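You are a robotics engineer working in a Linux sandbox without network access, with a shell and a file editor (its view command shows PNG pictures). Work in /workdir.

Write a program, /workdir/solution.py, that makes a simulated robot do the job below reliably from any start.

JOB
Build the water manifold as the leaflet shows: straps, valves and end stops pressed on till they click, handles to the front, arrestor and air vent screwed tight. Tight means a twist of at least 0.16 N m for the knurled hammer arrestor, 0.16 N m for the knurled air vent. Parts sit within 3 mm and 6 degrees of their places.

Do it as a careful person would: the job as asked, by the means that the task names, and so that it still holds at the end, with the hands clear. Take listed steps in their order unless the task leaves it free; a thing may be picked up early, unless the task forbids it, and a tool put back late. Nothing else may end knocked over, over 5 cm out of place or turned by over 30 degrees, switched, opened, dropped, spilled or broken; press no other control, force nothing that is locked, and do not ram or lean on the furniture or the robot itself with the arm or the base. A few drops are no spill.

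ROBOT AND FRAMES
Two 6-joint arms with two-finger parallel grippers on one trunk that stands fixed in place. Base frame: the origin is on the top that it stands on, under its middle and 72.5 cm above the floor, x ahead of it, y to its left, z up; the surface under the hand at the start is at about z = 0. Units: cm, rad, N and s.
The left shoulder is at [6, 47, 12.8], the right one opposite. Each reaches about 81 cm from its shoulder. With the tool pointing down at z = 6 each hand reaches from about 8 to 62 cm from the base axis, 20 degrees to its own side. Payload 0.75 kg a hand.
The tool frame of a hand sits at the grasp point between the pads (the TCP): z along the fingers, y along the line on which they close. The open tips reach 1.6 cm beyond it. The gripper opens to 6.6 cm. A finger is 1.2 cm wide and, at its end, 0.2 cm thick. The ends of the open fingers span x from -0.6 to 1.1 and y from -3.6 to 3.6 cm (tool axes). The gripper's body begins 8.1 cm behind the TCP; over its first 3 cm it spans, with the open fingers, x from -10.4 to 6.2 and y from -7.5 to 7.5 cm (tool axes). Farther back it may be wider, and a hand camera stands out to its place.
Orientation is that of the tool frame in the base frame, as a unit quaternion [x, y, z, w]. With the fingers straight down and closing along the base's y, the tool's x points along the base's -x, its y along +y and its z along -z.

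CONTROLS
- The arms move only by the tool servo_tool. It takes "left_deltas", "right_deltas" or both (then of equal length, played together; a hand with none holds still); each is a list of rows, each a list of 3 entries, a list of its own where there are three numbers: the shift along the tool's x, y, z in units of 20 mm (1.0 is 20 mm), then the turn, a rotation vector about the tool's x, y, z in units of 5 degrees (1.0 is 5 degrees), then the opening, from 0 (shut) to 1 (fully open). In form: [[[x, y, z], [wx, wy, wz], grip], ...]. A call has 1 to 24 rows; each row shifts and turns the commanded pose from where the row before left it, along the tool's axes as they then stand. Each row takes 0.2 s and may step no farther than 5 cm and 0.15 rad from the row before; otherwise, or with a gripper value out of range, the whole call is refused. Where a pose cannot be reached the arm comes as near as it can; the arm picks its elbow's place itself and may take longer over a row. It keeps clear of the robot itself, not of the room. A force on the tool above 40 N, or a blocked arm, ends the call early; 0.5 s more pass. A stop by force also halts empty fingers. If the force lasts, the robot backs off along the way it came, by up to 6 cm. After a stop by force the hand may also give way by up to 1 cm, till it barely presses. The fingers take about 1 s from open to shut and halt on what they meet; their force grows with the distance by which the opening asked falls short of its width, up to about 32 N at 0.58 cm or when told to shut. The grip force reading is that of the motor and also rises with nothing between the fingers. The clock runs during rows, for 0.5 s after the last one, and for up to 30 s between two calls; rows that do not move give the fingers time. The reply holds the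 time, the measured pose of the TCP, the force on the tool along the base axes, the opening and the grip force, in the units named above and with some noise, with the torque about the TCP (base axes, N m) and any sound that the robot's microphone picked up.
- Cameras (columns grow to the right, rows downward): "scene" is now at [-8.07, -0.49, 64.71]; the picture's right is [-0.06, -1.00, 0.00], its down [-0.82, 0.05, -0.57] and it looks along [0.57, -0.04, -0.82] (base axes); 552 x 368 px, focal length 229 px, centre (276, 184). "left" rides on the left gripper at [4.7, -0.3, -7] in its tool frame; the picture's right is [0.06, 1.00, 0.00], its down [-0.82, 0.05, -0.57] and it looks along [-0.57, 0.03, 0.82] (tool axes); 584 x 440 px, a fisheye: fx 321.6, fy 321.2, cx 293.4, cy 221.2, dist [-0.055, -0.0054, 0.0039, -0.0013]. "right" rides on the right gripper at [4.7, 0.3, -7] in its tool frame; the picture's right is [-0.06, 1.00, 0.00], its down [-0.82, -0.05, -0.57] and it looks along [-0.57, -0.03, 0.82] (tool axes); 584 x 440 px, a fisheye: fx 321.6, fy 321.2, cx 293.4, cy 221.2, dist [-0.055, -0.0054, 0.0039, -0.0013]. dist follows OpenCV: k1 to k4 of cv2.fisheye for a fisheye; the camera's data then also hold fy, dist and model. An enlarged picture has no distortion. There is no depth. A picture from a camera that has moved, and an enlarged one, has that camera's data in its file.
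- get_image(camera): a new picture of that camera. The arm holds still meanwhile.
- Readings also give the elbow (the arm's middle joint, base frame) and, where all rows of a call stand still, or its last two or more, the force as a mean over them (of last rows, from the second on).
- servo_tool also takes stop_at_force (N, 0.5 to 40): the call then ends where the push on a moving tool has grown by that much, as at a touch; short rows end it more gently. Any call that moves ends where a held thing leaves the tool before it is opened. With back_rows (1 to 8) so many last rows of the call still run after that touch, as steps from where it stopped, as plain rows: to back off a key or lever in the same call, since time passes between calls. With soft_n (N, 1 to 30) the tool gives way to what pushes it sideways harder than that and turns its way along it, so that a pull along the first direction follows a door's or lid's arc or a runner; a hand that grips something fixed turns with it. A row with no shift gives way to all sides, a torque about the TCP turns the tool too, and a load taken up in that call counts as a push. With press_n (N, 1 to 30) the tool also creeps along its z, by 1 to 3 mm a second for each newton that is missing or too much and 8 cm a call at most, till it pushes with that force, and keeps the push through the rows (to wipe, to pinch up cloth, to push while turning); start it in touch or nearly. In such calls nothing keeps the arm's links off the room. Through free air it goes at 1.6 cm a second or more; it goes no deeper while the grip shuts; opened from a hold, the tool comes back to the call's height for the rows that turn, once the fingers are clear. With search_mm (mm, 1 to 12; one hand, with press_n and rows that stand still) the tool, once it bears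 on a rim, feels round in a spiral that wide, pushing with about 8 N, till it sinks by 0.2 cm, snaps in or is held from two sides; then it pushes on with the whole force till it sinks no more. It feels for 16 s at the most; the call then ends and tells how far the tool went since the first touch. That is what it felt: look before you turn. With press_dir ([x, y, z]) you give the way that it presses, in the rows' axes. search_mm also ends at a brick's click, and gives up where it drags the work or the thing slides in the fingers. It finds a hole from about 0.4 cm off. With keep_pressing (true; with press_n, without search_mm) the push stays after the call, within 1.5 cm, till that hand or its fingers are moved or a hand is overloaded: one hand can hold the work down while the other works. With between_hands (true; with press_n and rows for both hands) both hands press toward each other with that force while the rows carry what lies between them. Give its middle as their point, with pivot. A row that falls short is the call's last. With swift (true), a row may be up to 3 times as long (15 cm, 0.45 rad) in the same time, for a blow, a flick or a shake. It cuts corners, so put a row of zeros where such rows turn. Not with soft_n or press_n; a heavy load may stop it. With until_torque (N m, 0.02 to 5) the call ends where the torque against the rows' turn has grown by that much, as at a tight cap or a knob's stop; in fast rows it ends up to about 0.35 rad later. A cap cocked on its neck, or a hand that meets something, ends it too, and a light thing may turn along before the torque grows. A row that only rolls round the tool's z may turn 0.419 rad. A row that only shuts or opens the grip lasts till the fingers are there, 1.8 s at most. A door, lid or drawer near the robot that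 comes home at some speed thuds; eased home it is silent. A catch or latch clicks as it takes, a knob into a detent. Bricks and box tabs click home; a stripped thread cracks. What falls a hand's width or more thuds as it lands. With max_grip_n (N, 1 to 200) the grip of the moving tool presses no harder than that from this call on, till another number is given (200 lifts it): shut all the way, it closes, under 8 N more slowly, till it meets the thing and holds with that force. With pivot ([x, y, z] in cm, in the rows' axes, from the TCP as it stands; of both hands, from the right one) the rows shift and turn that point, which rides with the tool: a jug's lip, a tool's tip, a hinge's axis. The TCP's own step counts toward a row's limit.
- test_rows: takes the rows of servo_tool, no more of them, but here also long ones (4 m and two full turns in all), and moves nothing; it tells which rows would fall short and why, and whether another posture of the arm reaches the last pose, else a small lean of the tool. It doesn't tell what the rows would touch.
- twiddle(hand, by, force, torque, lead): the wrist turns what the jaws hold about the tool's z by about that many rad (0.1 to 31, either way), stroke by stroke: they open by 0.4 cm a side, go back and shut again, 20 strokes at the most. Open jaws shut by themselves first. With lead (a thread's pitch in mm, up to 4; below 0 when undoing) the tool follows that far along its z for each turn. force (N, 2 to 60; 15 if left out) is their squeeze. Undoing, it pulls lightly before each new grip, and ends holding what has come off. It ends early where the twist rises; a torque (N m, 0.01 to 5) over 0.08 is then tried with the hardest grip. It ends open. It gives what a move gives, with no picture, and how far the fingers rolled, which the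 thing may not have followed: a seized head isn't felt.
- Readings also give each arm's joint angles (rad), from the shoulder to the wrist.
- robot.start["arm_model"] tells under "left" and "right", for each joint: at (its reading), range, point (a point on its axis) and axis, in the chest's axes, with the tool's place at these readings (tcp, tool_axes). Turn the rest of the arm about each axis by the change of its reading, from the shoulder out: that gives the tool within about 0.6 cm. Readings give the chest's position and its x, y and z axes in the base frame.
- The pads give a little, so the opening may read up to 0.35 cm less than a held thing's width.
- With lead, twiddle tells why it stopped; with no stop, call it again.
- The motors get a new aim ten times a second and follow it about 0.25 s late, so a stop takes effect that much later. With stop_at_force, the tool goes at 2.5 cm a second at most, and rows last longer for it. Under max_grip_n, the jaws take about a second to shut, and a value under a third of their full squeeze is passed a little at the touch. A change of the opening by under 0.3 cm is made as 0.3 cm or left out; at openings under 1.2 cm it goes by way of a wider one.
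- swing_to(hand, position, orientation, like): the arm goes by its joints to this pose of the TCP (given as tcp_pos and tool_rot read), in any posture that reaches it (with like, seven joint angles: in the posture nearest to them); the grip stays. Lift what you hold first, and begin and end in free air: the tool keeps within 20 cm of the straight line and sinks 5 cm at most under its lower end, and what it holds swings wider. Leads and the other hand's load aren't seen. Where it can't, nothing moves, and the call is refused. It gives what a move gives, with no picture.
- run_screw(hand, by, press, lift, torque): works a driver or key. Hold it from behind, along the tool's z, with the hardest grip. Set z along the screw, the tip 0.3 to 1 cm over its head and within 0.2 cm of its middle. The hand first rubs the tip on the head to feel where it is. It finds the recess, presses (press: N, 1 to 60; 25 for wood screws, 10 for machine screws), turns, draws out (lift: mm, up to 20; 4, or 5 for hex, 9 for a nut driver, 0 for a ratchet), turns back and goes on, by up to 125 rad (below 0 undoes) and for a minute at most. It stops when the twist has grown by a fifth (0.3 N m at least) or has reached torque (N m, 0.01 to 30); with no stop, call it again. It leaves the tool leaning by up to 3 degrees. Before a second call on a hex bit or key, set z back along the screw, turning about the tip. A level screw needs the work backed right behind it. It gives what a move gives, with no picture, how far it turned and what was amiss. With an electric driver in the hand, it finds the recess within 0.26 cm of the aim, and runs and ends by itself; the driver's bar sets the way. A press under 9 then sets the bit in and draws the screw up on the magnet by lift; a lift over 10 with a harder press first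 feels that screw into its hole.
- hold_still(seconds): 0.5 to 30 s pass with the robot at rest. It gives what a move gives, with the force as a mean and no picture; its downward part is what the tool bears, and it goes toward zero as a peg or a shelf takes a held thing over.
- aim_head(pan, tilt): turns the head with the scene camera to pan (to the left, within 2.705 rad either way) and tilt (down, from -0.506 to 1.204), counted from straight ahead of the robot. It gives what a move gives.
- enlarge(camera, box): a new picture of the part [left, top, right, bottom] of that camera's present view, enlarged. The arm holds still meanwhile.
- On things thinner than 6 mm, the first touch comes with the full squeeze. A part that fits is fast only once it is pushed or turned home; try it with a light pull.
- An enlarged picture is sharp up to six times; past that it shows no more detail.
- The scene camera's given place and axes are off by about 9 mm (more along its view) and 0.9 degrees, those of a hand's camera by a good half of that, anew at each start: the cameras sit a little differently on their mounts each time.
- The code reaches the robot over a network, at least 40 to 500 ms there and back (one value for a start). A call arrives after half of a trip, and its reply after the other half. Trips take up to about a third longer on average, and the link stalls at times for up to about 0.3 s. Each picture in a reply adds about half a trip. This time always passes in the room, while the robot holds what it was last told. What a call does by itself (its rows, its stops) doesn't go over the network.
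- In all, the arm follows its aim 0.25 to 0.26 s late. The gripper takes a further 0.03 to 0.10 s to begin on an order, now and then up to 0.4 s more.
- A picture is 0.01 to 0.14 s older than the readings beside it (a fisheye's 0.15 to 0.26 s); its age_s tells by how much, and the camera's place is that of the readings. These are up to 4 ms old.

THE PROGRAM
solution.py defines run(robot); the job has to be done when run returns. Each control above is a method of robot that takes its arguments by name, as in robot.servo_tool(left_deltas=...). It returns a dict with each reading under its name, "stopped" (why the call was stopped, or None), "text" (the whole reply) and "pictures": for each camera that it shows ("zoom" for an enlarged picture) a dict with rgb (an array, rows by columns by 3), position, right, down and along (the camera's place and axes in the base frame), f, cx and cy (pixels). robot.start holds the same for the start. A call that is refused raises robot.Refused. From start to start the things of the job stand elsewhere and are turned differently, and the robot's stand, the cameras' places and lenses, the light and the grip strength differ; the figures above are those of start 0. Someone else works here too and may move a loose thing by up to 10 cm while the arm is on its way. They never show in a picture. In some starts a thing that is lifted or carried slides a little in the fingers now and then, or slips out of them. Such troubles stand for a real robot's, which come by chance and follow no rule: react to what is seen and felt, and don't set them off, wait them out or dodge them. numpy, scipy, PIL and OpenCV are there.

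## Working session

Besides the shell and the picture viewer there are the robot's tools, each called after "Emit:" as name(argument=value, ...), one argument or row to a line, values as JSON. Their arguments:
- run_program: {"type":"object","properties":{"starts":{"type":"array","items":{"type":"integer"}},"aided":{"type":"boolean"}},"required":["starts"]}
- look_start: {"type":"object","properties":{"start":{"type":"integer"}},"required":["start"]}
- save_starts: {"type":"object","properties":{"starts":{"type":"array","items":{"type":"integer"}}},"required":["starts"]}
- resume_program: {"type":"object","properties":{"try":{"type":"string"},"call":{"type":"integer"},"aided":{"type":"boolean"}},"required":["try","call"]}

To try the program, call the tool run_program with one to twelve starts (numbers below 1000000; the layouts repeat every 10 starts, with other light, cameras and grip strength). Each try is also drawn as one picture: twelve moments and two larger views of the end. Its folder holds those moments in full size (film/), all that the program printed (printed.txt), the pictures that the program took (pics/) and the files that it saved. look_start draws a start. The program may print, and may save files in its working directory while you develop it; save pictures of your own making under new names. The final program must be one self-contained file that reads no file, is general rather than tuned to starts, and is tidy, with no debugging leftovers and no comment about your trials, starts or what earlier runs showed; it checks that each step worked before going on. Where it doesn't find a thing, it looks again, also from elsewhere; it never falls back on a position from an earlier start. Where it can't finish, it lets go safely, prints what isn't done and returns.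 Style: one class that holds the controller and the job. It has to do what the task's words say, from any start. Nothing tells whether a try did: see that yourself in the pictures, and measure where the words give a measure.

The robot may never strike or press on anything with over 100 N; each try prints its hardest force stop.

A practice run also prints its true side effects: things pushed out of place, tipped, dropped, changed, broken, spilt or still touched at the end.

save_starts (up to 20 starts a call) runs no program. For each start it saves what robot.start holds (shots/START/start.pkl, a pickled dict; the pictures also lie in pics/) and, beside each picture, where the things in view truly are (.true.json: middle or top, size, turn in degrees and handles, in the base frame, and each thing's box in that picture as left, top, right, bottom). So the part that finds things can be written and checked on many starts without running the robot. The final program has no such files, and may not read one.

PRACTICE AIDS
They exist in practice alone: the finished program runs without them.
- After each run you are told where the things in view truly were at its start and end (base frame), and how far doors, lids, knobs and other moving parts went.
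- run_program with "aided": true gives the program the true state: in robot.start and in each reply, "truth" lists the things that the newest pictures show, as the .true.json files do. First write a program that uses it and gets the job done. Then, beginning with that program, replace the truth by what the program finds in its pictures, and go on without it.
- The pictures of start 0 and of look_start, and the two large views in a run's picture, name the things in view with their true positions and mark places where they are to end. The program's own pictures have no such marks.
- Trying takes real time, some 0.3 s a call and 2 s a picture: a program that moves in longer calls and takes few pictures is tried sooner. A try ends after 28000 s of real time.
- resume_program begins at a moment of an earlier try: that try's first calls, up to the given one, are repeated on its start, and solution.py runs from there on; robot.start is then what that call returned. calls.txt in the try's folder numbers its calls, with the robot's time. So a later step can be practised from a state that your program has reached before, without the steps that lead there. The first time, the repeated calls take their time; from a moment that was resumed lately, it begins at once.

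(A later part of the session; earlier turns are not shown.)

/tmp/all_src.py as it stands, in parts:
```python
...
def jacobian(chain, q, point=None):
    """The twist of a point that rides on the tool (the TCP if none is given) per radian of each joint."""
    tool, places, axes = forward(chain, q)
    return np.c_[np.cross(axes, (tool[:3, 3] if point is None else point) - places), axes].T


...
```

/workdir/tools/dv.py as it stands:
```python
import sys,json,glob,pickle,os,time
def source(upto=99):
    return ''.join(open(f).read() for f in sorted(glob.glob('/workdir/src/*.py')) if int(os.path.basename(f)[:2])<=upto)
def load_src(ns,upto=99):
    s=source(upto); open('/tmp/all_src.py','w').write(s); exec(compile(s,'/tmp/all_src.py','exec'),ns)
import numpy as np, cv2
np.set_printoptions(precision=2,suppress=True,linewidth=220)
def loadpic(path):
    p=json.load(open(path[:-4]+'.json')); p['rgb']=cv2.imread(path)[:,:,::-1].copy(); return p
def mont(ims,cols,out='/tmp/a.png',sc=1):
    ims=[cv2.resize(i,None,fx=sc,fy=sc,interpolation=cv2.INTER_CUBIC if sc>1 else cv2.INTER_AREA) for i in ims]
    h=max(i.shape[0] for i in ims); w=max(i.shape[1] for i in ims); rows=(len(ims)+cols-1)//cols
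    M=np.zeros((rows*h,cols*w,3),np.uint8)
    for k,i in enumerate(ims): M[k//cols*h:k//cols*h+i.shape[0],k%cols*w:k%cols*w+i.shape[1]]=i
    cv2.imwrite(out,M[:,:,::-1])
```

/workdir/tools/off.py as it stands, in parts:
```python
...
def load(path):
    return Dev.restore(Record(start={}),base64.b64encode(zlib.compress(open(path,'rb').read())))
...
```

```bash
cd /workdir && sed -n 236,460p src/80_job.py; cat tools/devclass.py tools/build.py tools/off.py tools/ed.py; cat exp/e15.py
```

```text
        for _ in range(5):
            parts = [part for part in self.loose() if part.name == seat.name]
            if not parts:
                raise Setback(f'no {seat.name} is to be seen')
            if handling_of(seat).screwed:
                self.make_reachable(parts[0], seat)
            move = None
            for part in parts:
                move = self.plan_fitting(part, self.ways_up(part), place_of(seat), move.cost if move else np.inf) or move
            if move:
                self.pick(move)
                return move.arm
            detours = itertools.chain((self.plan_detour(part, place_of(seat)) for part in parts),
                                      map(self.plan_shunt, parts), map(self.plan_clearing, parts))
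            move = next(filter(None, detours), None)
            if move is None:
                break
            self.pick(move)
            self.put_down(move.arm, move.goal)
        raise Setback(f'no hand can take the {seat.name} to its place')

    def engage(self, arm, seat):
        """Sets the load onto its seat with a light push."""
        part, how, base = arm.load, handling_of(seat), seat.base.part
        for attempt in range(3):
            place = self.best_turn(arm, spun(part.solid, place_of(seat), how.turns), how.entry + 2)
            if place is None:
                break
            local = inv(located(base)) @ place
            self.lower(arm, lambda: located(base) @ local, how.entry, self.board)
            self.clicked = False
            self.press(arm, min(how.force, 10), 8, **({'search_mm': 4} if attempt else {}))
            self.check_load(arm)
            if self.height_over(arm, place_of(seat)) < (0.3 if 'bar' in part.name else how.entry - 0.35):
                seat.part, seat.at, arm.load = part, local, None
                attach(self.belief, part, base, lifted(place_of(seat), 0.55 * how.screwed), (0.03,) * 3 + (0.003,) * 3)
                return
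            self.anchor(arm)
            self.glide(arm, lifted(located(arm), 3))
        self.put_down(arm)
        raise Setback(f'the {part.name} did not go on')

    def press_home(self, arm, seat):
        """Presses a part down. Returns whether it has clicked."""
        how, presses = handling_of(seat), 0
        while not self.clicked and presses < (5 if how.clicks else 1):
            self.press(arm, how.force if presses < 2 else 30, 6)
            presses += 1
        return self.clicked and how.clicks

    def roll_range(self, arm, part):
        """The widest span of the last joint in which the hand touches nothing."""
        q, points = true_angles(arm, arm.q), self.obstacles(part)
        angles = np.linspace(-2.8, 2.8, 29)
        free = [room_at(arm.chain, np.r_[q[:5], angle], arm.width + 1, points) > 0.2 for angle in angles]
        spans = [list(group) for ok, group in itertools.groupby(zip(free, angles), lambda item: item[0]) if ok]
        if not spans or max(map(len, spans)) < 8:
            raise Setback(f'there is no room to turn the {part.name}')
        span = max(spans, key=len)
        return span[0][1], span[-1][1]

    def screw_home(self, arm, seat):
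        """Runs a part down its thread stroke by stroke, following it with a light push, and tightens it."""
        part, how = seat.part, handling_of(seat)
        low, high = self.roll_range(arm, part)
        for _ in range(int(32 / (high - 0.7 - low)) + 1):
            axis = inv(located(arm)) @ located(part)
            aligned = np.linalg.norm(apply(axis, [Z * 0, Z * 8])[:, :2], axis=1).max() < 0.4
            if aligned and low - 0.2 < arm.q[5] < high - 1.2:
                begin = arm.q[5]
                stopped = self.roll(arm, high - 0.7 - begin, 0.3, press_n=4, until_torque=0.2)
                part.local = lifted(part.local, -min(0.029 * (arm.q[5] - begin), max(part.local[2, 3] - seat.at[2, 3], 0)))
                if stopped and self.tighten(arm):
                    return True
            self.release(arm)
            self.roll(arm, low - arm.q[5])
            loosen(self.belief, part, (0.02, 0.02, 0.1, 0, 0, 0))
            self.look(arm, self.board)
            held = inv(located(part)) @ located(arm)
            self.shut_on(arm, part, pose(how.holds[0][0], aligning(held[:3, 2], -Z) @ held[:3, :3]))
        return False

    def tighten(self, arm):
        """Turns on in small steps until the wrist bears the full twist; its own friction adds about 0.08 N m."""
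        for _ in range(10):
            if arm.q[5] > 2.9:
                break
            self.send(arm, [arm.command @ turned(Z, 0.07)] * 3)
            if arm.twist > TIGHT + 0.08:
                return True
        return arm.twist > TIGHT

    def misfit(self, seat):
        """How far any corner of a part is from where it belongs."""
        corners = seat.part.solid.bounds
        return np.linalg.norm(apply(located(seat.part), corners) - apply(place_of(seat), corners), axis=1).max()

    def take_again(self, seat):
        """Grips a part that sits on its seat and turns it the way that it should stand. Returns the arm."""
        part = seat.part
        move = self.plan(part, self.grasps(part, [located(part)]), [place_of(seat)], 0)
        if move is None:
            raise Setback(f'no hand can get at the {seat.name}')
        self.grasp(move)
        self.clicked = False
        upright = lifted(place_of(seat), (located(part) - place_of(seat))[2, 3])
        self.settle(move.arm, upright @ move.grasp, 0.06, apply(inv(move.grasp), part.solid.bounds))
        part.local = inv(located(part.parent)) @ upright
        return move.arm

    def fill(self, seat):
        """Fits a part into a seat, or takes it up where an earlier attempt ended, and checks it."""
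        how = handling_of(seat)
        if seat.part is None:
            arm = next((arm for arm in self.arms if arm.load), None) or self.fetch(seat)
            self.engage(arm, seat)
        else:
            arm = self.take_again(seat)
        if not seat.fast:
            seat.fast = self.screw_home(arm, seat) if how.screwed else self.press_home(arm, seat)
        self.release(arm)
        self.withdraw(arm)
        self.check_seat(arm, seat)
        seat.done = True

    def check_seat(self, arm, seat):
        part, how = seat.part, handling_of(seat)
        size = np.ptp(part.solid.bounds, axis=0).max()
        loosen(self.belief, part, (0.06, 0.06, 0.3, 0.1 / size, 0.3 / size, 0.07 * ('valve' in part.name)), located(part))
        self.look(arm, self.board)
        if part.seen > 12 and part.fit < 0.35 and not seat.fast:
            self.refute(part)
            raise Setback(f'the {seat.name} has not stayed in its place')
        if not seat.fast and (how.clicks or how.screwed or self.misfit(seat) > 0.28):
            if 'bar' in seat.name:
                seat.part = None
                loosen(self.belief, part, (0.3, 0.3, 0.4, 0.05, 0.03, 0.02), located(part))
            raise Setback(f'the {seat.name} is not home')
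        if 'valve' in seat.name and abs(offset(part.local, seat.at)[5]) > 3 * DEG and seat.turnings < 2:
            seat.turnings += 1
            raise Setback(f'the handle of the {seat.name} is not to the front')

    def recover(self, seat, anew):
        """Takes the hands out of the way and has a new look at everything. To begin anew, the load is set down."""
        for arm in self.arms:
            if not arm.parked:
                with contextlib.suppress(Setback):
                    self.check_load(arm)
                if arm.load or arm.grip:
                    self.anchor(arm)
                else:
                    self.release(arm)
                self.park(arm)
        self.survey()
        for arm in self.arms:
            if arm.load and (anew or arm.load.name != seat.name):
                self.put_down(arm)
        for name in dict.fromkeys(['board', seat.name]):
            self.hunt(name)

    def finish(self, seat):
        """Tries a step several times. Returns whether it is done."""
        for attempt in range(8):
            try:
                if attempt or self.stale:
                    self.recover(seat, attempt > 1)
                if not self.board:
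                    raise Setback('the board is not to be seen')
                if not seat.done:
                    self.fill(seat)
                return True
            except Setback as setback:
                print(f'{seat.name}: {setback}')
        return False

    def prepare(self):
        for arm in self.arms:
            self.anchor(arm)
            self.park(arm)
        self.call('aim_head', pan=0, tilt=1.05)
        self.survey()
        for arm in self.arms:
            self.calibrate(arm)
        for name in self.missing():
            if name != 'leaflet':
                self.hunt(name)

    def wind_up(self):
        for arm in self.arms:
            try:
                self.anchor(arm)
                if arm.load:
                    self.put_down(arm)
                elif not arm.grip:
                    self.set_grip(arm, arm.width + 1)
                self.park(arm)
            except Setback as setback:
                print(f'{arm.side} hand: {setback}')

    def build(self):
        try:
            self.prepare()
        except Setback as setback:
            print(f'looking around: {setback}')
        for seat in self.seats:
            if not self.finish(seat):
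                break
        self.wind_up()
        undone = [seat.name for seat in self.seats if not seat.done]
        print('Not done: ' + ', '.join(undone) if undone else 'The manifold is built.')


def run(robot):
    ManifoldBuilder(robot).build()


# ======== DEV
import pickle, time, zlib, base64, sys, traceback
np.set_printoptions(precision=2, suppress=True, linewidth=220)
import types
sys.modules['devrec']=types.ModuleType('devrec'); sys.modules['devrec'].Record=Record; Record.__module__='devrec'
def overlay(view,items,wanted=None,spacing=4,col=(255,0,255)):
    w=compose(items); e=visible_edges(view,w,list(range(len(items))) if wanted is None else wanted,spacing,1.0)
    im=np.clip(view.rgb*1.25,0,255).astype(np.uint8)
    q=np.round(project(view,e.point)).astype(int); im[q[:,1],q[:,0]]=col
    return im
def tw(t): return np.r_[t[:3],t[3:]/DEG]
def ls(t): return '['+' '.join(f'{v:.2f}' for v in t)+']'
class Dev(ManifoldBuilder):
    n=0; t=0; truth=None; view=None; seat=None
    def say(s,*a):
        with open('log.txt','a') as f: print(f'[{s.n} {s.t:.0f}s]',*a,file=f)
    def call(s,control,**k):
        s.n+=1; r=super().call(control,**k); s.t=r.get('t',s.t); s.truth=r.get('truth',s.truth)
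        if 't' in r:
            s.r={a:b for a,b in r.items() if a!='pictures'}
            keep=' | '.join(l for l in r['text'].split('\n') if not l.startswith(('t:','left_','right_','left joints','right joints','chest','head pan','stopped')))
            if r['stopped'] or keep.strip() and not keep.startswith('All'): s.say('  >',control,r['stopped'] or '',keep[:200],r.get('heard',''))
        return r
    def draw(s,view,camera):
        shown=s.shown(camera); view.pose=located(camera)
        im=overlay(view,[(b.solid,located(b)) for b in shown]+s.hiding(camera),list(range(len(shown))))
        cv2.imwrite(f'ov_{s.n:04d}_{camera.name}.jpg',im[:,:,::-1],[cv2.IMWRITE_JPEG_QUALITY,88])
    def hand_view(s,arm): s.view=super().hand_view(arm); return s.view
    def panorama(s): s.view=super().panorama(); return s.view
    def poor(s,lim=0.5): return ' '.join(f'{b.name.replace(" ","_")}:{b.seen:.0f}/{b.fit:.2f}' for b in s.parts if b.seen>12 and b.fit<lim and b.name!='leaflet')
    def look(s,arm,*needed):
        l0=arm.load.local.copy() if arm.load else None; n0=[located(p) for p in needed]; load=arm.load
        try: super().look(arm,*needed)
        finally:
            s.draw(s.view,arm.camera)
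            s.say('  look',' '.join(f'{p.name.replace(" ","_")} {sum(o.seen for o in s.family(p)):.0f}/{s.agreement(p):.2f}'+(f' moved {ls(tw(offset(located(p),a)))}' if np.abs(offset(located(p),a)[:3]).max()>0.25 else '') for p,a in zip(needed,n0)),
                  f'load {load.seen:.0f}/{load.fit:.2f} '+(f'slid {ls(tw(offset(inv(l0),inv(load.local))))}' if np.abs(offset(load.local,l0)[:3]).max()>0.25 else '') if load else '','| poor',s.poor())
    def survey(s):
        t0=time.process_time(); super().survey(); s.draw(s.view,s.scene); s.say('SURVEY',f'{time.process_time()-t0:.0f}s missing',s.missing(),'poor',s.poor(0.55))
    def seek(s,view,camera):
        super().seek(view,camera); s.draw(view,camera)
    def add_part(s,name,at,*a):
        p=super().add_part(name,at,*a); s.say('  found',name,ls(middle_of(p)),'up',round(at[2,2],1),'yaw',round(heading(at[:3,0])/DEG)); return p
    def forget(s,part): s.say('  forget',part.name,ls(middle_of(part)),f'{part.seen:.0f}/{part.fit:.2f}'); super().forget(part)
    def pick(s,move):
        g=move.grasp; s.say('PICK',move.part.name,ls(middle_of(move.part)),move.arm.side,f'cost {move.cost:.2f} tilt {math.degrees(math.atan2(-g[2,0],-g[2,2])):.0f} h {move.point} w {move.width} gap {move.gap} hid {int(g[1,0]>0)}','flip' if not np.allclose(move.start,located(move.part),atol=0.5) else '','to',ls(move.goal[:3,3]))
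        super().pick(move); s.say('  in hand',ls(tw(offset(inv(move.part.local),g))),'w',move.arm.width,'grip',s.r[move.arm.side+'_gripper_force'])
    def settle(s,arm,tool,*a):
        n=s.n; super().settle(arm,tool,*a); s.say('  settled',s.n-n,ls(tw(offset(located(arm),tool))))
    def press(s,arm,force,rows,**k):
        a=located(arm); super().press(arm,force,rows,**k)
        s.say('  press',force,k or '','went',ls(tw(offset(located(arm),a))),'over',round(s.height_over(arm,place_of(s.seat)),2) if arm.load else '','F',s.r[arm.side+'_wrist_force'],'w',arm.width)
    def roll(s,arm,angle,*a,**k):
        q=arm.q[5]; r=super().roll(arm,angle,*a,**k)
        if k: s.say(f'  stroke {arm.q[5]-q:.2f} T {arm.twist}')
        return r
    def put_down(s,arm,*a):
        s.say('PUT DOWN',arm.load.name); super().put_down(arm,*a)
    def make_reachable(s,*a):
        b=located(s.board); super().make_reachable(*a); s.say('BOARD shift',ls(s.board_shift),'moved',ls(tw(offset(located(s.board),b))))
    def tighten(s,arm):
        q=arm.q[5]; r=super().tighten(arm); s.say(f'  tighten {arm.q[5]-q:.2f} T {arm.twist}',r); return r
    def fill(s,seat):
        s.seat=seat; s.say('FILL',s.seats.index(seat),seat.name)
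        try: super().fill(seat)
        except Setback as e: s.say('SETBACK',e); raise
        s.say('DONE',seat.name,f'misfit {s.misfit(seat):.2f}',ls(tw(offset(seat.part.local,seat.at))),f'{seat.part.seen:.0f}/{seat.part.fit:.2f}')
    def recover(s,*a):
        try: super().recover(*a)
        except Setback as e: s.say('SETBACK in recover',e); raise
    def finish(s,seat):
        if not seat.done: s.checkpoint(f'{s.seats.index(seat):02d}')
        return super().finish(seat)
    def checkpoint(s,tag):
        d={a:b for a,b in s.__dict__.items() if a not in('robot','view','prepare')}
        things=[b for b in s.belief.bodies if b.__dict__.get('name') in KINDS]
        for p in things: p.solid=None
        pickle.dump(d,open(f'cp_{tag}_{s.n}.pkl','wb'))
        for p in things: p.solid=KINDS[p.name].solid
    @classmethod
    def restore(cls,robot,blob):
        s=cls.__new__(cls); s.__dict__.update(pickle.loads(zlib.decompress(base64.b64decode(blob)))); s.robot=robot
        for p in s.belief.bodies:
            if p.__dict__.get('name') in KINDS: p.solid=KINDS[p.name].solid
        for a in s.arms:
            for f,sh in zip(a.fingers,FINGERS.values()): f.solid=sh
        s.prepare=lambda: None
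        return s
    def part(s,name,k=0): return [p for p in s.parts if p.name==name][k]
    def state(s,tag,arm,ref=None):
        s.say(tag,arm.side,'tcp',located(arm)[:3,3],'' if ref is None else ('off',tw(offset(located(arm),ref)).round(2).tolist()),'F',s.r[arm.side+'_wrist_force'],'T',s.r[arm.side+'_ft_torque'],'w',arm.width,s.r[arm.side+'_gripper_force'])
def run(robot):
    s=Dev.restore(robot,BLOB) if 'BLOB' in globals() else Dev(robot)
    try: s.build()
    except Exception: s.say(traceback.format_exc()); raise
"""build.py [dev] [experiment.py] [checkpoint.pkl] -> solution.py"""
import sys,zlib,base64; sys.path.insert(0,'/workdir/tools')
from dv import source
s=source()
if len(sys.argv)>1:
    s=s.split('\ndef run(robot)')[0]+open('/workdir/tools/devclass.py').read()
    for a in sys.argv[1:]:
        if a.endswith('.pkl'): s+='\nBLOB='+repr(base64.b64encode(zlib.compress(open(a,'rb').read())))+'\n'
        if a.endswith('.py'): s+=open(a).read()
compile(s,'solution.py','exec'); open('/workdir/solution.py','w').write(s); print(len(s.splitlines()),'lines')
"""offline access to a checkpoint: from off import *; s=load('runs/../cp_x.pkl')"""
import sys; sys.path.insert(0,'/workdir/tools')
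from dv import *
_s=source().split('\ndef run(robot)')[0]+open('/workdir/tools/devclass.py').read(); open('/tmp/all_src.py','w').write(_s)
exec(compile(_s,'/tmp/all_src.py','exec'),globals())
def load(path):
    return Dev.restore(Record(start={}),base64.b64encode(zlib.compress(open(path,'rb').read())))
def stream(path):
    out=[]
    with open(path,'rb') as f:
        while True:
            try: out.append(pickle.load(f))
            except EOFError: return out
def sub(path,old,new,count=1):
    s=open(path).read(); assert s.count(old)>=1,(path,old); open(path,'w').write(s.replace(old,new,count))
def between(path,a,b,new):
    s=open(path).read(); i=s.index(a); j=s.index(b,i) if b else len(s); open(path,'w').write(s[:i]+new+s[j:])
def run(robot):
    s=Dev(robot); rng=np.random.default_rng(0); out=[]
    for arm in s.arms: s.anchor(arm); s.park(arm)
    arm=s.arms[0]; ch=arm.nominal
    def rec(tag):
        r=s.call('hold_still',seconds=0.6)
        out.append((tag,inverse(ch,arm.command,arm.q),arm.q.copy(),np.r_[r['left_wrist_force'],r['left_ft_torque']]))
    for c in (pose((30,30,26))@turned(Y,-20*DEG)@DOWN,pose((32,5,24))@turned(X,-25*DEG)@DOWN):
        s.travel(arm,c); q0=inverse(ch,arm.command,arm.q)
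        for k in range(22):
            s.send(arm,[forward(ch,q0+rng.normal(0,0.03,6))[0]]*2); rec('free')
    # press shut fingers on the bare table, leaning
    s.travel(arm,pose((33,44,6))@turned(Y,-25*DEG)@DOWN); s.set_grip(arm,0)
    s.send(arm,[lifted(arm.command,-3)]*2)
    for k in range(9):
        s.send(arm,[lifted(arm.command,-0.4)]*2); rec('press')
        if out[-1][3][2]>15: break
    q0=inverse(ch,arm.command,arm.q)
    for k in range(10):
        s.send(arm,[forward(ch,q0+rng.normal(0,1,6)*[0.01,0.005,0.005,0.03,0.03,0.03])[0]]*2); rec('press')
    s.send(arm,[lifted(arm.command,10)])
    pickle.dump((out,ch),open('k.pkl','wb'))
```

```bash
cd /workdir && cat > /tmp/k.py <<'E'
import sys; sys.path.insert(0,'/workdir/tools')
from off import *
out,ch=pickle.load(open('/workdir/runs/031_start7/k.pkl','rb'))
np.set_printoptions(precision=3,suppress=True,linewidth=200)
rows=[]
for tag,qc,q,w in out:
    J=jacobian(ch,q); J=J.copy(); J[:3]/=100
    tau=J.T@w
    rows.append((tag,qc-q,tau,w))
    if tag=='press': print(tag,(qc-q),tau,w)
for sel in (slice(0,22),slice(22,44)):
    d=np.array([r[1] for r in rows[sel]]); t=np.array([r[2] for r in rows[sel]])
    for j in range(6):
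        A=np.c_[d[:,j],np.ones(len(d))]; c,*_=np.linalg.lstsq(A,t[:,j],rcond=None)
        print(j,'K',c,'res',np.std(A@c-t[:,j]).round(3),'sd d',d[:,j].std().round(4),'mean d',d[:,j].mean().round(4))
E
cd tools && python3 /tmp/k.py; cat ../runs/031_start7/printed.txt | tail -5; grep -v "stops so far" ../runs/031_start7/log.txt | tail
```

```text
press [ 0.002 -0.004 -0.001  0.016 -0.006 -0.019] [-0.071 -0.32  -0.471  0.029 -0.112  0.022] [ 0.4  -0.3   1.3   0.05  0.07  0.  ]
press [ 0.002 -0.002 -0.002  0.009 -0.003 -0.013] [ 0.045 -0.475 -0.722  0.097 -0.204  0.053] [ 0.8   0.2   1.6   0.06  0.03 -0.03]
press [ 0.002 -0.003 -0.     0.013 -0.008 -0.014] [-0.143 -0.337 -0.515  0.038 -0.146  0.04 ] [ 0.5  -0.5   1.3   0.05  0.07 -0.02]
press [ 0.002  0.001 -0.002  0.013 -0.006 -0.015] [-0.032 -0.685 -1.272  0.045 -0.441  0.009] [ 1.9  -0.3   1.9   0.02  0.04  0.  ]
press [ 0.002  0.    -0.002  0.012 -0.003 -0.013] [ 0.013 -1.516 -1.108  0.043 -0.224  0.009] [-1.2   0.2   6.3   0.    0.06 -0.01]
press [ 0.004  0.018 -0.002  0.02  -0.016 -0.019] [-0.184 -5.659  0.108 -0.104  1.056 -0.051] [-18.4    0.8   29.9    0.02   0.39   0.07]
press [ 0.001 -0.005 -0.007 -0.015 -0.003  0.011] [ 0.037 -0.326 -0.217  0.035  0.015  0.023] [-0.3   0.2   1.6   0.03  0.07 -0.01]
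press [ 0.019  0.018 -0.009  0.016 -0.015 -0.013] [-2.093 -4.819  1.944 -0.319  1.053  0.002] [-22.4   -5.3   27.3   -0.11   0.26  -0.06]
press [ 0.006  0.005 -0.002  0.001  0.005  0.002] [-0.603 -2.348 -0.948 -0.084 -0.286 -0.027] [-4.6  -1.7  10.3  -0.1   0.02 -0.02]
press [-0.    -0.003 -0.01   0.011 -0.005 -0.012] [-0.219 -0.116  0.633 -0.063  0.271 -0.018] [-2.5  -0.6   1.7   0.    0.09  0.02]
press [-0.001  0.002  0.006 -0.038  0.027  0.045] [ 0.063 -2.703 -3.585  0.112 -1.271 -0.009] [ 3.2  -0.1   7.8  -0.02 -0.16  0.  ]
press [-0.006  0.003  0.001  0.007 -0.009 -0.004] [ 0.44  -4.142 -0.162  0.054  0.658  0.005] [-12.     2.7   20.6    0.09   0.21   0.04]
press [ 0.006  0.004  0.012 -0.025  0.021  0.029] [-0.243 -2.776 -4.668  0.082 -1.921  0.006] [ 6.3  -1.3   6.5  -0.11 -0.22 -0.06]
press [ 0.007 -0.002  0.006 -0.027  0.005  0.03 ] [ 0.013 -2.227 -3.605  0.111 -1.228 -0.009] [ 4.7  -0.5   6.    0.02 -0.02  0.02]
press [ 0.012 -0.003  0.004  0.011  0.008 -0.014] [-0.759 -1.226 -2.234 -0.015 -1.071  0.008] [ 3.   -2.9   2.7  -0.06 -0.08 -0.04]
press [-0.007  0.006  0.001 -0.035 -0.002  0.039] [ 0.486 -1.855 -1.365  0.134 -0.223  0.037] [-1.1   1.9   7.1   0.06 -0.04 -0.01]
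0 K [-4.333 -0.024] res 0.179 sd d 0.006 mean d 0.0007
1 K [0.127 0.165] res 0.293 sd d 0.0063 mean d -0.0086
2 K [-78.601  -0.65 ] res 0.48 sd d 0.008 mean d -0.0109
3 K [-10.169  -0.011] res 0.144 sd d 0.0032 mean d 0.0028
4 K [-4.827  0.037] res 0.392 sd d 0.0034 mean d -0.0019
5 K [-0.581 -0.004] res 0.043 sd d 0.0054 mean d -0.0006
0 K [-15.223   0.029] res 0.257 sd d 0.0046 mean d 0.0013
1 K [-12.298   0.02 ] res 0.506 sd d 0.011 mean d -0.0201
2 K [-81.672  -0.146] res 0.666 sd d 0.0073 mean d -0.0043
3 K [-0.332  0.046] res 0.101 sd d 0.0031 mean d -0.0028
4 K [11.093  0.133] res 0.573 sd d 0.0045 mean d -0.0083
5 K [-3.76   0.014] res 0.033 sd d 0.0065 mean d 0.0028
```

```bash
cd /workdir && ls runs | tail -20; for s in 121 124 128; do echo == $s; grep -E "FILL|PICK|press|SETBACK|> servo" runs/030_start$s/log.txt | grep -v "stops so far" | cut -c1-190 | head -60; done
```

```text
028_start101
028_start102
028_start103
028_start104
028_start105
028_start106
028_start108
028_start109
028_start7
029_start110
029_start115
030_start121
030_start122
030_start123
030_start124
030_start126
030_start127
030_start128
030_start129
031_start7
== 121
[19 59s] FILL 1 blue bar
[19 59s] PICK blue bar [45.13 0.29 2.37] right cost 1.16 tilt 20 h (0, 0, 2.1) w 2.56 gap 1.8 hid 0  to [31.39 -5.04 2.96]
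[40 93s]   press 6  went [0.00 0.02 -0.44 0.18 0.12 0.08] over -0.02 F [-0.1, 0.5, 2.1] w 2.56
[41 95s]   press 6  went [0.00 0.00 0.00 0.00 0.00 0.00] over  F [-0.9, -1.3, 5.3] w 2.56
[45 99s] FILL 2 red bar
[45 99s] PICK red bar [39.87 -5.30 2.36] right cost 0.07 tilt -0 h (0, 0, 2.1) w 2.56 gap 1.8 hid 0  to [22.96 -5.05 2.92]
[64 129s]   press 6  went [0.00 -0.00 -0.46 0.09 -0.04 -0.00] over 0.02 F [-0.5, -1.0, -0.1] w 2.56
[65 131s]   press 6  went [-0.00 -0.00 -0.01 -0.01 0.00 -0.00] over  F [-1.1, -0.5, 4.9] w 2.56
[69 135s] FILL 3 strap
[69 135s] PICK strap [29.28 -47.08 0.68] right cost 0.94 tilt 10 h (0, 0, 1.5) w 2.38 gap 1.8 hid 0  to [27.11 -19.89 5.57]
[85 162s]   > servo_tool  heard: snap snap
[85 162s]   press 10  went [0.11 -0.03 -1.42 0.11 -0.42 0.30] over -0.03 F [-0.1, -1.5, 10.2] w 2.28
[89 166s] FILL 4 strap
[89 166s] PICK strap [29.62 36.79 0.68] left cost 0.96 tilt 10 h (0, 0, 1.5) w 2.38 gap 1.8 hid 0  to [27.14 9.83 5.57]
[108 198s]   press 10  went [0.04 -0.01 -1.26 -0.30 -0.37 -0.18] over 0.16 F [-2.1, 3.5, 12.3] w 2.28
[109 200s]   > servo_tool  heard: snap snap
[109 200s]   press 26  went [0.01 0.05 -0.15 -0.21 -0.44 -0.34] over  F [-5.3, 11.0, 28.2] w 2.28
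[113 204s] FILL 5 vent
[113 204s] PICK vent [42.16 -40.17 1.80] right cost 0.88 tilt 90 h (0, 0, 4.6) w 3.56 gap 1.8 hid 0  to [43.57 -35.01 1.80]
[131 238s]   press 3  went [0.02 0.02 -0.40 0.01 -0.05 0.01] over -3.88 F [-0.8, -0.2, 7.3] w 3.49
[135 243s] PICK vent [47.12 -35.61 1.80] right cost 2.00 tilt 70 h (0, 0, 4.6) w 3.56 gap 1.8 hid 1  to [47.00 -36.00 0.00]
[153 274s]   press 3  went [-0.00 0.06 -0.50 0.34 -0.09 -0.06] over -5.69 F [-1.8, -1.0, 6.3] w 3.44
[157 278s] PICK vent [46.95 -35.91 3.58] right cost 0.00 tilt -0 h (0, 0, 4.6) w 3.56 gap 1.8 hid 1  to [22.73 -15.71 5.70]
[173 311s]   press 6  went [-0.04 -0.01 -0.85 -0.01 -0.11 0.16] over 0.48 F [-1.2, -2.1, 8.0] w 3.44
[199 365s]   > servo_tool stopped in row 9 (right hand): the torque grew by the amount asked; the commanded pose is now the measured one  
[208 375s] FILL 6 arrestor
[208 375s] PICK arrestor [43.34 -27.76 5.34] right cost 0.02 tilt -0 h (0, 0, 7.5) w 2.66 gap 1.8 hid 0  to [31.21 -15.74 5.63]
[224 404s]   press 6  went [-0.03 -0.06 -0.83 0.24 -0.10 -0.06] over 0.69 F [-1.1, -0.5, 4.1] w 2.59
[249 456s]   > servo_tool stopped in row 8 (right hand): the torque grew by the amount asked; the commanded pose is now the measured one  
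[259 467s] FILL 7 blue valve
[259 467s] PICK blue valve [19.44 19.90 3.00] left cost 1.52 tilt 20 h (0, 0, 5.3) w 2.68 gap 1.8 hid 0  to [31.24 -10.33 5.47]
[278 506s]   press 3  went [0.10 -0.10 -0.17 -0.16 -0.37 -0.27] over -5.32 F [-0.9, 1.4, 7.4] w 2.56
[282 510s] SETBACK the blue valve did not go on
[289 515s] FILL 7 blue valve
[289 515s] PICK blue valve [25.50 29.95 3.00] left cost 1.42 tilt 20 h (0, 0, 5.3) w 2.68 gap 1.8 hid 0  to [31.21 -10.31 5.47]
[308 556s]   press 10  went [-0.07 -0.10 -2.08 -0.56 -0.14 -0.39] over 0.29 F [2.2, -2.8, 6.5] w 2.58
[309 557s]   press 26  went [0.19 -0.04 -0.16 -1.68 -1.32 -0.20] over  F [-4.4, 11.0, 19.3] w 2.59
[310 559s]   > servo_tool  heard: snap snap
[310 559s]   press 26  went [0.13 -0.13 -0.33 -0.75 -0.53 -0.05] over  F [-4.3, 13.8, 25.1] w 2.6
[314 564s] FILL 8 blue valve
[314 564s] PICK blue valve [25.71 22.00 3.01] left cost 0.11 tilt 20 h (0, 0, 4.4) w 2.68 gap 1.8 hid 0  to [31.29 -4.96 5.49]
[332 595s]   press 10  went [0.13 -0.15 -0.41 -1.48 -0.93 -0.06] over 2.24 F [-0.5, -1.4, 8.2] w 2.6
[343 627s]   > servo_tool  the left tool went since the first touch: [-0.01, 0.03, -0.05] 
[343 627s]   press 10 {'search_mm': 4} went [0.03 -0.02 -2.38 -0.57 -0.45 -0.59] over 0.08 F [-5.7, 8.9, 11.1] w 2.59
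[344 629s]   > servo_tool  heard: snap snap
[344 629s]   press 26  went [0.20 -0.06 -0.20 -0.42 -0.45 -0.15] over  F [-9.2, 16.5, 24.3] w 2.58
[348 634s] FILL 9 blue valve
[348 634s] PICK blue valve [11.70 15.85 3.00] left cost 0.95 tilt -10 h (0, 0, 4.4) w 2.68 gap 1.8 hid 0  to [31.22 0.44 5.52]
[362 659s]   press 10  went [-0.04 -0.05 -1.90 -0.68 -0.04 0.25] over 0.23 F [0.5, 1.0, 14.0] w 2.58
[363 661s]   > servo_tool  heard: snap snap
[363 661s]   press 26  went [0.00 -0.06 -0.14 -1.09 -0.32 -0.05] over  F [-3.6, 8.1, 23.4] w 2.58
[367 666s] FILL 10 blue valve
[367 666s] PICK blue valve [15.26 27.51 1.13] left cost 4.04 tilt -45 h (0, 0, 5.7) w 2.68 gap 1.8 hid 0  to [14.00 27.00 0.00]
[384 699s]   press 3  went [0.04 -0.12 -0.29 -0.16 -0.12 0.05] over -5.37 F [1.7, -1.7, 7.5] w 2.55
[388 703s] PICK blue valve [14.70 27.07 3.00] left cost 0.23 tilt 20 h (0, 0, 4.4) w 2.68 gap 1.8 hid 0  to [31.24 5.87 5.54]
[403 733s]   press 10  went [-0.07 -0.16 -2.22 -0.44 -0.47 -0.27] over 0.15 F [-3.0, 5.5, 13.7] w 2.62
[404 735s]   press 26  went [0.09 -0.03 -0.14 -0.61 -0.74 -0.23] over  F [-6.7, 13.7, 26.6] w 2.58
[405 737s]   press 26  went [0.01 0.00 -0.01 0.00 -0.00 0.01] over  F [-7.0, 14.1, 26.4] w 2.58
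[406 738s]   press 30  went [0.06 -0.03 -0.10 -0.29 -0.30 -0.05] over  F [-7.1, 14.1, 28.7] w 2.58
[407 740s]   press 30  went [0.06 -0.03 -0.16 -0.23 -0.23 -0.06] over  F [-7.5, 15.4, 28.5] w 2.58
== 124
[19 61s] FILL 1 blue bar
[19 61s] PICK blue bar [46.23 -9.63 2.36] right cost 1.02 tilt -0 h (0, 0, 2.1) w 2.56 gap 1.8 hid 0  to [31.88 -5.69 2.95]
[40 94s]   press 6  went [-0.04 0.04 -0.34 0.13 0.05 -0.03] over 0.05 F [-0.8, -0.6, 2.4] w 2.56
[41 96s]   press 6  went [0.00 0.00 0.00 0.00 0.00 0.00] over  F [-0.8, -0.5, 4.0] w 2.56
[45 100s] FILL 2 red bar
[45 100s] PICK red bar [41.53 -6.79 2.34] right cost 0.07 tilt -0 h (0, 0, 2.1) w 2.56 gap 1.8 hid 0  to [23.49 -5.61 2.94]
[62 128s]   press 6  went [-0.03 -0.02 -0.42 0.07 -0.02 -0.10] over 0.05 F [-0.7, -0.6, 1.2] w 2.56
[63 129s]   press 6  went [0.00 0.00 0.00 0.00 0.00 0.00] over  F [0.1, 0.2, 3.8] w 2.56
[67 134s] FILL 3 strap
[67 134s] PICK strap [31.99 -47.79 0.68] right cost 0.96 tilt 10 h (0, 0, 1.5) w 2.38 gap 1.8 hid 0  to [27.57 -20.45 5.56]
[81 160s]   > servo_tool  heard: snap snap
[81 160s]   press 10  went [0.06 0.11 -1.35 0.44 -0.18 0.32] over -0.01 F [-0.2, -0.1, 10.1] w 2.27
[85 164s] FILL 4 strap
[85 164s] PICK strap [22.96 34.97 0.68] left cost 1.05 tilt 10 h (0, 0, 1.5) w 2.38 gap 1.8 hid 0  to [27.74 9.29 5.58]
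[104 203s]   press 10  went [0.09 -0.06 -1.33 -0.44 -0.28 -0.37] over 0.09 F [-1.5, 1.7, 13.1] w 2.29
[105 205s]   > servo_tool  heard: snap snap
[105 205s]   press 26  went [0.00 0.02 -0.13 -0.36 -0.26 -0.11] over  F [-5.2, 10.3, 28.3] w 2.29
[109 209s] FILL 5 vent
[109 209s] PICK vent [43.29 -37.89 3.58] right cost 0.00 tilt -0 h (0, 0, 4.6) w 3.56 gap 1.8 hid 0  to [23.24 -16.22 5.69]
[124 240s]   press 6  went [-0.01 0.04 -0.70 0.07 -0.02 0.03] over 0.56 F [-0.8, -0.7, 3.1] w 3.49
[151 292s]   > servo_tool stopped in row 9 (right hand): the torque grew by the amount asked; the commanded pose is now the measured one  
[159 301s] FILL 6 arrestor
[159 301s] PICK arrestor [34.94 -28.55 5.34] right cost 0.02 tilt -0 h (0, 0, 7.5) w 2.66 gap 1.8 hid 0  to [31.79 -16.27 5.65]
[174 327s]   press 6  went [-0.07 -0.01 -0.85 0.73 -0.34 -0.10] over 0.67 F [-1.1, -2.2, 6.9] w 2.58
[203 382s]   > servo_tool stopped in row 10 (right hand): the torque grew by the amount asked; the commanded pose is now the measured one  
[209 388s] FILL 7 blue valve
[209 388s] PICK blue valve [24.03 21.77 3.00] left cost 1.39 tilt 30 h (0, 0, 5.3) w 2.68 gap 1.8 hid 0  to [31.77 -10.83 5.49]
[225 426s]   press 10  went [0.11 -0.25 -1.96 -0.38 -0.41 -0.11] over 0.57 F [1.6, -0.2, 2.6] w 2.59
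[226 428s]   press 26  went [0.08 -0.06 -0.37 -1.51 -1.00 -0.07] over  F [-5.8, 14.7, 20.0] w 2.59
[227 430s]   press 26  went [0.15 -0.15 -0.20 -0.55 -0.62 -0.24] over  F [-4.5, 13.9, 22.1] w 2.59
[228 431s]   press 30  went [0.21 -0.22 -0.33 -1.20 -0.56 0.03] over  F [-2.2, 13.0, 25.4] w 2.59
[229 433s]   > servo_tool  heard: snap snap
[229 433s]   press 30  went [0.40 -0.36 -1.01 -1.18 -0.55 -0.26] over  F [1.4, 5.7, 23.8] w 2.27
[233 438s] SETBACK the handle of the blue valve is not to the front
[240 445s] FILL 7 blue valve
[248 461s]   > servo_tool  heard: pop pop
[254 467s]   > servo_tool  heard: snap snap
[256 469s] FILL 8 blue valve
[256 469s] PICK blue valve [11.33 14.39 3.00] left cost 1.55 tilt 20 h (0, 0, 5.7) w 2.68 gap 1.8 hid 0  to [31.73 -5.36 5.50]
[276 509s]   press 10  went [-0.03 -0.22 -2.19 -0.96 -0.19 -0.01] over 0.22 F [1.1, -0.8, 8.1] w 2.62
[277 511s]   press 26  went [0.03 -0.32 -0.50 -2.54 -1.04 -0.14] over  F [-2.0, 6.0, 18.5] w 2.62
[278 513s]   press 26  went [-0.00 -0.17 -0.44 -0.79 -0.29 -0.05] over  F [-2.1, 8.7, 26.5] w 2.61
[279 514s]   press 30  went [0.01 -0.01 -0.02 -0.36 -0.06 0.10] over  F [-3.5, 12.8, 30.5] w 2.61
[280 516s]   > servo_tool  heard: snap snap
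[280 516s]   press 30  went [0.04 0.11 -0.07 0.11 -0.07 -0.17] over  F [-3.9, 15.2, 31.6] w 2.61
[284 521s] FILL 9 blue valve
[284 521s] PICK blue valve [7.81 30.82 3.00] left cost 2.81 tilt -45 h (0, 0, 5.7) w 2.68 gap 1.8 hid 0  to [20.00 33.00 0.00]
[300 551s]   press 3  went [-0.05 0.04 -0.28 0.06 0.09 -0.10] over -5.41 F [1.8, -1.3, 8.0] w 2.53
[304 555s] PICK blue valve [19.49 32.65 3.00] left cost 0.70 tilt -0 h (0, 0, 5.3) w 2.68 gap 1.8 hid 0  to [31.63 0.13 5.54]
[320 584s]   press 10  went [-0.08 0.01 -1.84 -0.75 -0.54 -0.12] over 0.42 F [1.9, -2.2, 7.2] w 2.61
[321 586s]   > servo_tool  heard: snap snap
[321 586s]   press 26  went [0.14 -0.09 -0.16 -1.77 -1.28 -0.22] over  F [-2.6, 7.4, 23.4] w 2.62
[325 590s] FILL 10 blue valve
[325 590s] PICK blue valve [14.65 22.11 1.14] left cost 3.95 tilt -50 h (0, 0, 5.7) w 2.68 gap 1.8 hid 0  to [14.00 21.00 0.00]
[341 620s]   press 3  went [0.02 -0.03 -0.47 0.05 -0.11 0.16] over -5.54 F [3.7, 0.2, 8.3] w 2.54
[345 624s] PICK blue valve [14.04 21.60 3.00] left cost 0.19 tilt 20 h (0, 0, 4.4) w 2.68 gap 1.8 hid 0  to [31.64 5.51 5.53]
[361 654s]   press 10  went [-0.01 0.07 -1.98 -0.91 -0.29 0.14] over 0.51 F [-0.7, 1.8, 3.2] w 2.62
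[362 656s]   press 26  went [0.10 -0.07 -0.68 -0.94 -1.07 -0.24] over  F [-6.5, 11.0, 22.7] w 2.61
[363 658s]   press 26  went [0.02 -0.00 -0.04 -0.08 -0.10 -0.01] over  F [-7.6, 12.5, 27.5] w 2.61
[364 660s]   press 30  went [0.07 0.01 -0.13 -0.20 -0.26 -0.00] over  F [-8.4, 14.7, 29.5] w 2.61
== 128
[19 58s] FILL 1 blue bar
[19 58s] PICK blue bar [46.17 -4.85 2.37] right cost 0.25 tilt 10 h (0, 0, 2.1) w 2.56 gap 1.8 hid 0  to [31.18 -4.98 2.97]
[35 84s]   press 6  went [0.01 0.00 -0.47 0.11 0.09 -0.06] over 0.02 F [-1.0, -0.9, 2.2] w 2.56
[36 86s]   press 6  went [0.00 -0.01 -0.00 -0.01 0.01 -0.00] over  F [-0.9, -0.8, 4.1] w 2.56
[40 90s] FILL 2 red bar
[40 90s] PICK red bar [40.18 -6.45 2.35] right cost 0.07 tilt -0 h (0, 0, 2.1) w 2.56 gap 1.8 hid 0  to [22.80 -4.96 2.93]
[58 117s]   press 6  went [-0.01 0.01 -0.44 0.04 -0.01 0.01] over -0.03 F [-1.0, 0.4, 0.4] w 2.56
[59 119s]   press 6  went [0.01 0.00 -0.00 0.03 -0.02 -0.01] over  F [-0.7, 1.2, 5.4] w 2.56
[63 123s] FILL 3 strap
[63 123s] PICK strap [37.54 -41.88 0.68] right cost 0.94 tilt 10 h (0, 0, 1.5) w 2.38 gap 1.8 hid 0  to [27.01 -19.79 5.57]
[79 150s]   > servo_tool  heard: snap snap
[79 150s]   press 10  went [-0.06 0.11 -1.24 0.20 -0.29 -0.07] over -0.02 F [-3.8, -2.3, 9.3] w 2.28
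[83 154s] FILL 4 strap
[83 154s] PICK strap [39.71 32.47 0.68] left cost 1.01 tilt -0 h (0, 0, 1.5) w 2.38 gap 1.8 hid 0  to [26.94 9.93 5.57]
[98 181s]   press 10  went [0.07 -0.15 -1.12 -0.68 -0.28 0.07] over 0.15 F [-0.1, 0.4, 12.6] w 2.28
[99 183s]   > servo_tool  heard: snap snap
[99 183s]   press 26  went [-0.00 0.06 -0.22 -0.78 -0.58 -0.16] over  F [-3.8, 6.4, 26.8] w 2.29
[103 187s] FILL 5 vent
[103 187s] PICK vent [47.74 -30.24 3.58] right cost 0.01 tilt -0 h (0, 0, 4.6) w 3.56 gap 1.8 hid 0  to [22.82 -15.80 5.69]
[121 220s]   press 6  went [0.03 -0.04 -0.91 -0.06 -0.15 0.07] over 0.53 F [0.0, 0.3, 4.9] w 3.45
[146 271s]   > servo_tool stopped in row 8 (right hand): the torque grew by the amount asked; the commanded pose is now the measured one  
[154 280s] FILL 6 arrestor
[154 280s] PICK arrestor [38.05 -27.38 5.34] right cost 0.02 tilt -0 h (0, 0, 7.5) w 2.66 gap 1.8 hid 0  to [31.24 -15.54 5.67]
[169 306s]   press 6  went [0.07 0.00 -0.72 0.64 -0.47 -0.09] over 0.67 F [-0.8, -0.8, 6.8] w 2.58
[196 357s]   > servo_tool stopped in row 9 (right hand): the torque grew by the amount asked; the commanded pose is now the measured one  
[202 363s] FILL 7 blue valve
[202 363s] PICK blue valve [27.97 25.83 3.00] left cost 1.52 tilt 30 h (0, 0, 5.3) w 2.68 gap 1.8 hid 0  to [31.28 -10.28 5.48]
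[219 403s]   press 10  went [-0.01 0.02 -2.10 -0.96 -0.46 -0.22] over 0.2 F [0.7, -3.3, 5.1] w 2.58
[220 404s]   press 26  went [0.20 -0.15 -0.09 -2.30 -1.53 -0.24] over  F [-3.7, 9.0, 18.0] w 2.58
[221 406s]   > servo_tool  heard: snap snap
[221 406s]   press 26  went [0.13 -0.12 -0.35 -0.99 -0.61 -0.09] over  F [-4.8, 10.4, 23.5] w 2.58
[225 410s] FILL 8 blue valve
[225 410s] PICK blue valve [24.81 17.63 3.00] left cost 0.13 tilt 20 h (0, 0, 4.4) w 2.68 gap 1.8 hid 0  to [31.26 -4.90 5.48]
[240 438s]   press 10  went [0.11 -0.13 -2.01 -0.85 -0.58 -0.05] over 0.18 F [-1.7, 1.4, 11.4] w 2.61
[241 440s]   > servo_tool  heard: snap snap
[241 440s]   press 26  went [0.09 -0.02 -0.16 -1.37 -0.90 -0.02] over  F [-5.4, 9.8, 25.3] w 2.62
[245 444s] FILL 9 blue valve
[245 444s] PICK blue valve [18.48 25.05 3.00] left cost 0.25 tilt 10 h (0, 0, 4.4) w 2.68 gap 1.8 hid 0  to [31.26 0.48 5.52]
[260 471s]   press 10  went [0.00 -0.02 -2.03 -1.05 -0.70 -0.05] over 0.27 F [0.8, -1.0, 12.3] w 2.57
[261 473s]   > servo_tool  heard: snap snap
[261 473s]   press 26  went [0.11 -0.05 -0.26 -1.25 -1.01 -0.09] over  F [-2.5, 6.9, 22.9] w 2.57
[265 477s] FILL 10 blue valve
[265 477s] PICK blue valve [9.44 7.63 1.14] left cost 4.66 tilt 70 h (0, 0, 5.7) w 2.68 gap 1.8 hid 1  to [14.00 18.00 0.00]
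[280 507s]   press 3  went [-0.01 0.02 -0.39 -0.07 0.41 0.17] over -5.47 F [-0.4, 1.8, 5.1] w 2.55
[284 511s] PICK blue valve [13.37 18.31 3.00] left cost 0.59 tilt -10 h (0, 0, 4.4) w 2.68 gap 1.8 hid 0  to [31.35 5.87 5.54]
[299 539s]   press 10  went [0.01 -0.05 -1.97 -1.13 -0.77 -0.02] over 0.17 F [2.0, -2.1, 9.8] w 2.62
[300 541s]   press 26  went [0.00 -0.02 -0.19 -1.38 -0.79 0.09] over  F [-2.0, 5.0, 23.8] w 2.61
[301 542s]   press 26  went [0.01 -0.02 -0.02 -0.16 0.01 -0.03] over  F [-2.4, 6.6, 25.9] w 2.61
[302 544s]   press 30  went [0.01 -0.00 -0.02 -0.28 -0.10 0.07] over  F [-2.5, 6.2, 29.8] w 2.62
[303 546s]   press 30  went [0.04 0.03 -0.49 -0.11 -0.15 0.08] over  F [-3.9, 6.8, 31.1] w 2.62
[304 548s]   press 30  went [0.01 0.00 -0.01 -0.06 -0.04 -0.09] over  F [-3.6, 6.4, 29.4] w 2.62
[308 552s] SETBACK the blue valve is not home
[315 558s] FILL 10 blue valve
[322 573s]   press 26  went [0.17 -0.16 -0.20 -2.72 -1.56 -0.23] over  F [-6.2, 8.0, 20.4] w 2.6
[323 575s]   press 26  went [0.16 -0.12 -0.21 -0.69 -0.57 -0.13] over  F [-6.1, 9.4, 24.2] w 2.58
[324 576s]   press 30  went [0.18 -0.05 -0.24 -0.60 -0.41 0.19] over  F [-9.3, 12.6, 33.2] w 2.58
[325 578s]   press 30  went [0.00 0.00 0.00 0.00 0.00 0.00] over  F [-7.3, 11.4, 30.6] w 2.58
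[326 580s]   press 30  went [0.00 -0.00 -0.00 -0.05 -0.02 -0.01] over  F [-7.7, 12.1, 32.1] w 2.58
[330 584s] SETBACK the blue valve is not home
[337 590s] FILL 10 blue valve
```

```bash
cd /workdir && cat runs/0[2-3]*/log.txt | grep -o "heard: [a-z ,]*" | sort | uniq -c; grep -hE "stroke|tighten" runs/030_start127/log.txt | head -20; grep -hE "FILL|press|DONE" runs/030_start127/log.txt | tail -32 | cut -c1-170; cat tools/dv.py
```

```text
      1 heard: pop pop
     63 heard: snap snap
[235 495s]   stroke 4.88 T 0.07
[241 509s]   stroke 4.89 T 0.06
[249 526s]   stroke 4.87 T 0.08
[257 542s]   stroke 4.29 T 0.08
[260 547s]   tighten 0.20 T 0.44 True
[304 638s]   stroke 2.05 T 0.11
[310 652s]   stroke 4.88 T 0.13
[316 666s]   stroke 4.88 T 0.12
[322 679s]   stroke 4.89 T 0.08
[329 693s]   stroke 2.16 T 0.09
[331 696s]   tighten 0.12 T 0.42 True
[508 1068s]   press 10  went [-0.03 0.02 -1.23 0.07 0.38 -0.08] over 1.13 F [-0.2, -8.4, 13.2] w 2.54
[509 1070s]   press 26  went [-0.10 0.16 -1.19 0.50 0.18 -0.01] over  F [0.6, -4.2, 6.1] w 2.54
[510 1072s]   press 26  went [-0.18 0.25 -0.84 0.98 0.13 0.40] over  F [0.5, -16.4, 30.4] w 2.51
[514 1077s] DONE end stop misfit 0.20 [0.02 -0.00 0.18 -0.18 0.42 0.00] 51/0.68
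[514 1077s] FILL 14 end stop
[532 1130s]   press 10  went [-0.09 -0.03 -2.20 0.12 -0.06 0.50] over 0.1 F [1.9, -4.6, 14.4] w 2.51
[536 1135s] DONE end stop misfit 0.14 [0.02 -0.00 0.12 0.54 0.19 0.00] 52/0.70
[536 1135s] FILL 15 blue pipe
[553 1182s]   press 10  went [0.06 0.08 -2.64 -0.61 -0.11 0.67] over -0.11 F [1.3, -3.6, 5.9] w 1.42
[554 1184s]   press 12  went [0.01 -0.02 -0.01 -1.48 -0.34 0.08] over  F [1.2, -1.2, 10.9] w 1.42
[558 1189s] DONE blue pipe misfit 0.11 [-0.01 0.02 -0.09 -0.08 -0.16 0.00] 53/0.74
[558 1189s] FILL 16 blue pipe
[576 1226s]   press 10  went [-0.01 0.11 -0.73 -1.71 -0.61 0.16] over 2.04 F [1.6, -0.3, 9.8] w 1.42
[585 1258s]   press 10 {'search_mm': 4} went [0.12 -0.29 -2.47 -1.30 -0.19 1.83] over -0.24 F [1.3, -2.3, 9.3] w 1.42
[586 1260s]   press 12  went [-0.01 0.03 -0.01 -0.48 -0.09 0.20] over  F [0.2, 0.1, 12.4] w 1.42
[590 1265s] DONE blue pipe misfit 0.10 [-0.02 0.00 -0.09 -0.01 -0.10 -0.00] 54/0.78
[590 1265s] FILL 17 blue pipe
[606 1300s]   press 10  went [-0.03 0.11 -2.42 -1.22 -0.29 0.08] over -0.09 F [0.3, -3.3, 2.5] w 1.42
[607 1302s]   press 12  went [0.06 -0.16 -0.10 -1.04 -0.37 0.03] over  F [-0.7, 0.7, 13.4] w 1.42
[611 1307s] DONE blue pipe misfit 0.09 [0.00 -0.02 -0.07 0.08 0.18 0.00] 54/0.80
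[611 1307s] FILL 18 blue pipe
[628 1343s]   press 10  went [-0.01 -0.09 -2.39 -0.86 0.01 0.23] over -0.19 F [-1.5, 0.0, 9.9] w 1.42
[629 1345s]   press 12  went [0.00 -0.01 -0.01 -0.53 -0.23 0.03] over  F [-2.2, 1.5, 12.8] w 1.42
[633 1350s] DONE blue pipe misfit 0.10 [-0.00 -0.01 -0.08 0.15 0.31 0.00] 55/0.80
[633 1350s] FILL 19 red pipe
[650 1389s]   press 10  went [-0.07 0.05 -2.39 -0.81 0.20 0.25] over -0.18 F [1.0, 0.2, 12.7] w 1.42
[651 1391s]   press 12  went [0.02 -0.05 0.01 -0.27 0.28 0.13] over  F [0.6, 1.3, 12.7] w 1.42
[655 1396s] DONE red pipe misfit 0.14 [-0.01 -0.01 -0.09 0.46 -0.10 -0.00] 50/0.70
[655 1396s] FILL 20 red pipe
[672 1436s]   press 10  went [-0.02 0.11 -2.30 -1.27 -0.31 0.05] over -0.11 F [0.3, -1.0, 8.0] w 1.42
[673 1438s]   press 12  went [0.02 0.02 -0.01 -0.63 0.21 0.20] over  F [0.6, 0.3, 12.6] w 1.42
[677 1444s] DONE red pipe misfit 0.13 [0.02 0.02 -0.12 0.40 -0.11 0.00] 33/0.68
import sys,json,glob,pickle,os,time
def source(upto=99):
    return ''.join(open(f).read() for f in sorted(glob.glob('/workdir/src/*.py')) if int(os.path.basename(f)[:2])<=upto)
def load_src(ns,upto=99):
    s=source(upto); open('/tmp/all_src.py','w').write(s); exec(compile(s,'/tmp/all_src.py','exec'),ns)
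import numpy as np, cv2
np.set_printoptions(precision=2,suppress=True,linewidth=220)
def loadpic(path):
    p=json.load(open(path[:-4]+'.json')); p['rgb']=cv2.imread(path)[:,:,::-1].copy(); return p
def mont(ims,cols,out='/tmp/a.png',sc=1):
    ims=[cv2.resize(i,None,fx=sc,fy=sc,interpolation=cv2.INTER_CUBIC if sc>1 else cv2.INTER_AREA) for i in ims]
    h=max(i.shape[0] for i in ims); w=max(i.shape[1] for i in ims); rows=(len(ims)+cols-1)//cols
    M=np.zeros((rows*h,cols*w,3),np.uint8)
    for k,i in enumerate(ims): M[k//cols*h:k//cols*h+i.shape[0],k%cols*w:k%cols*w+i.shape[1]]=i
    cv2.imwrite(out,M[:,:,::-1])
```

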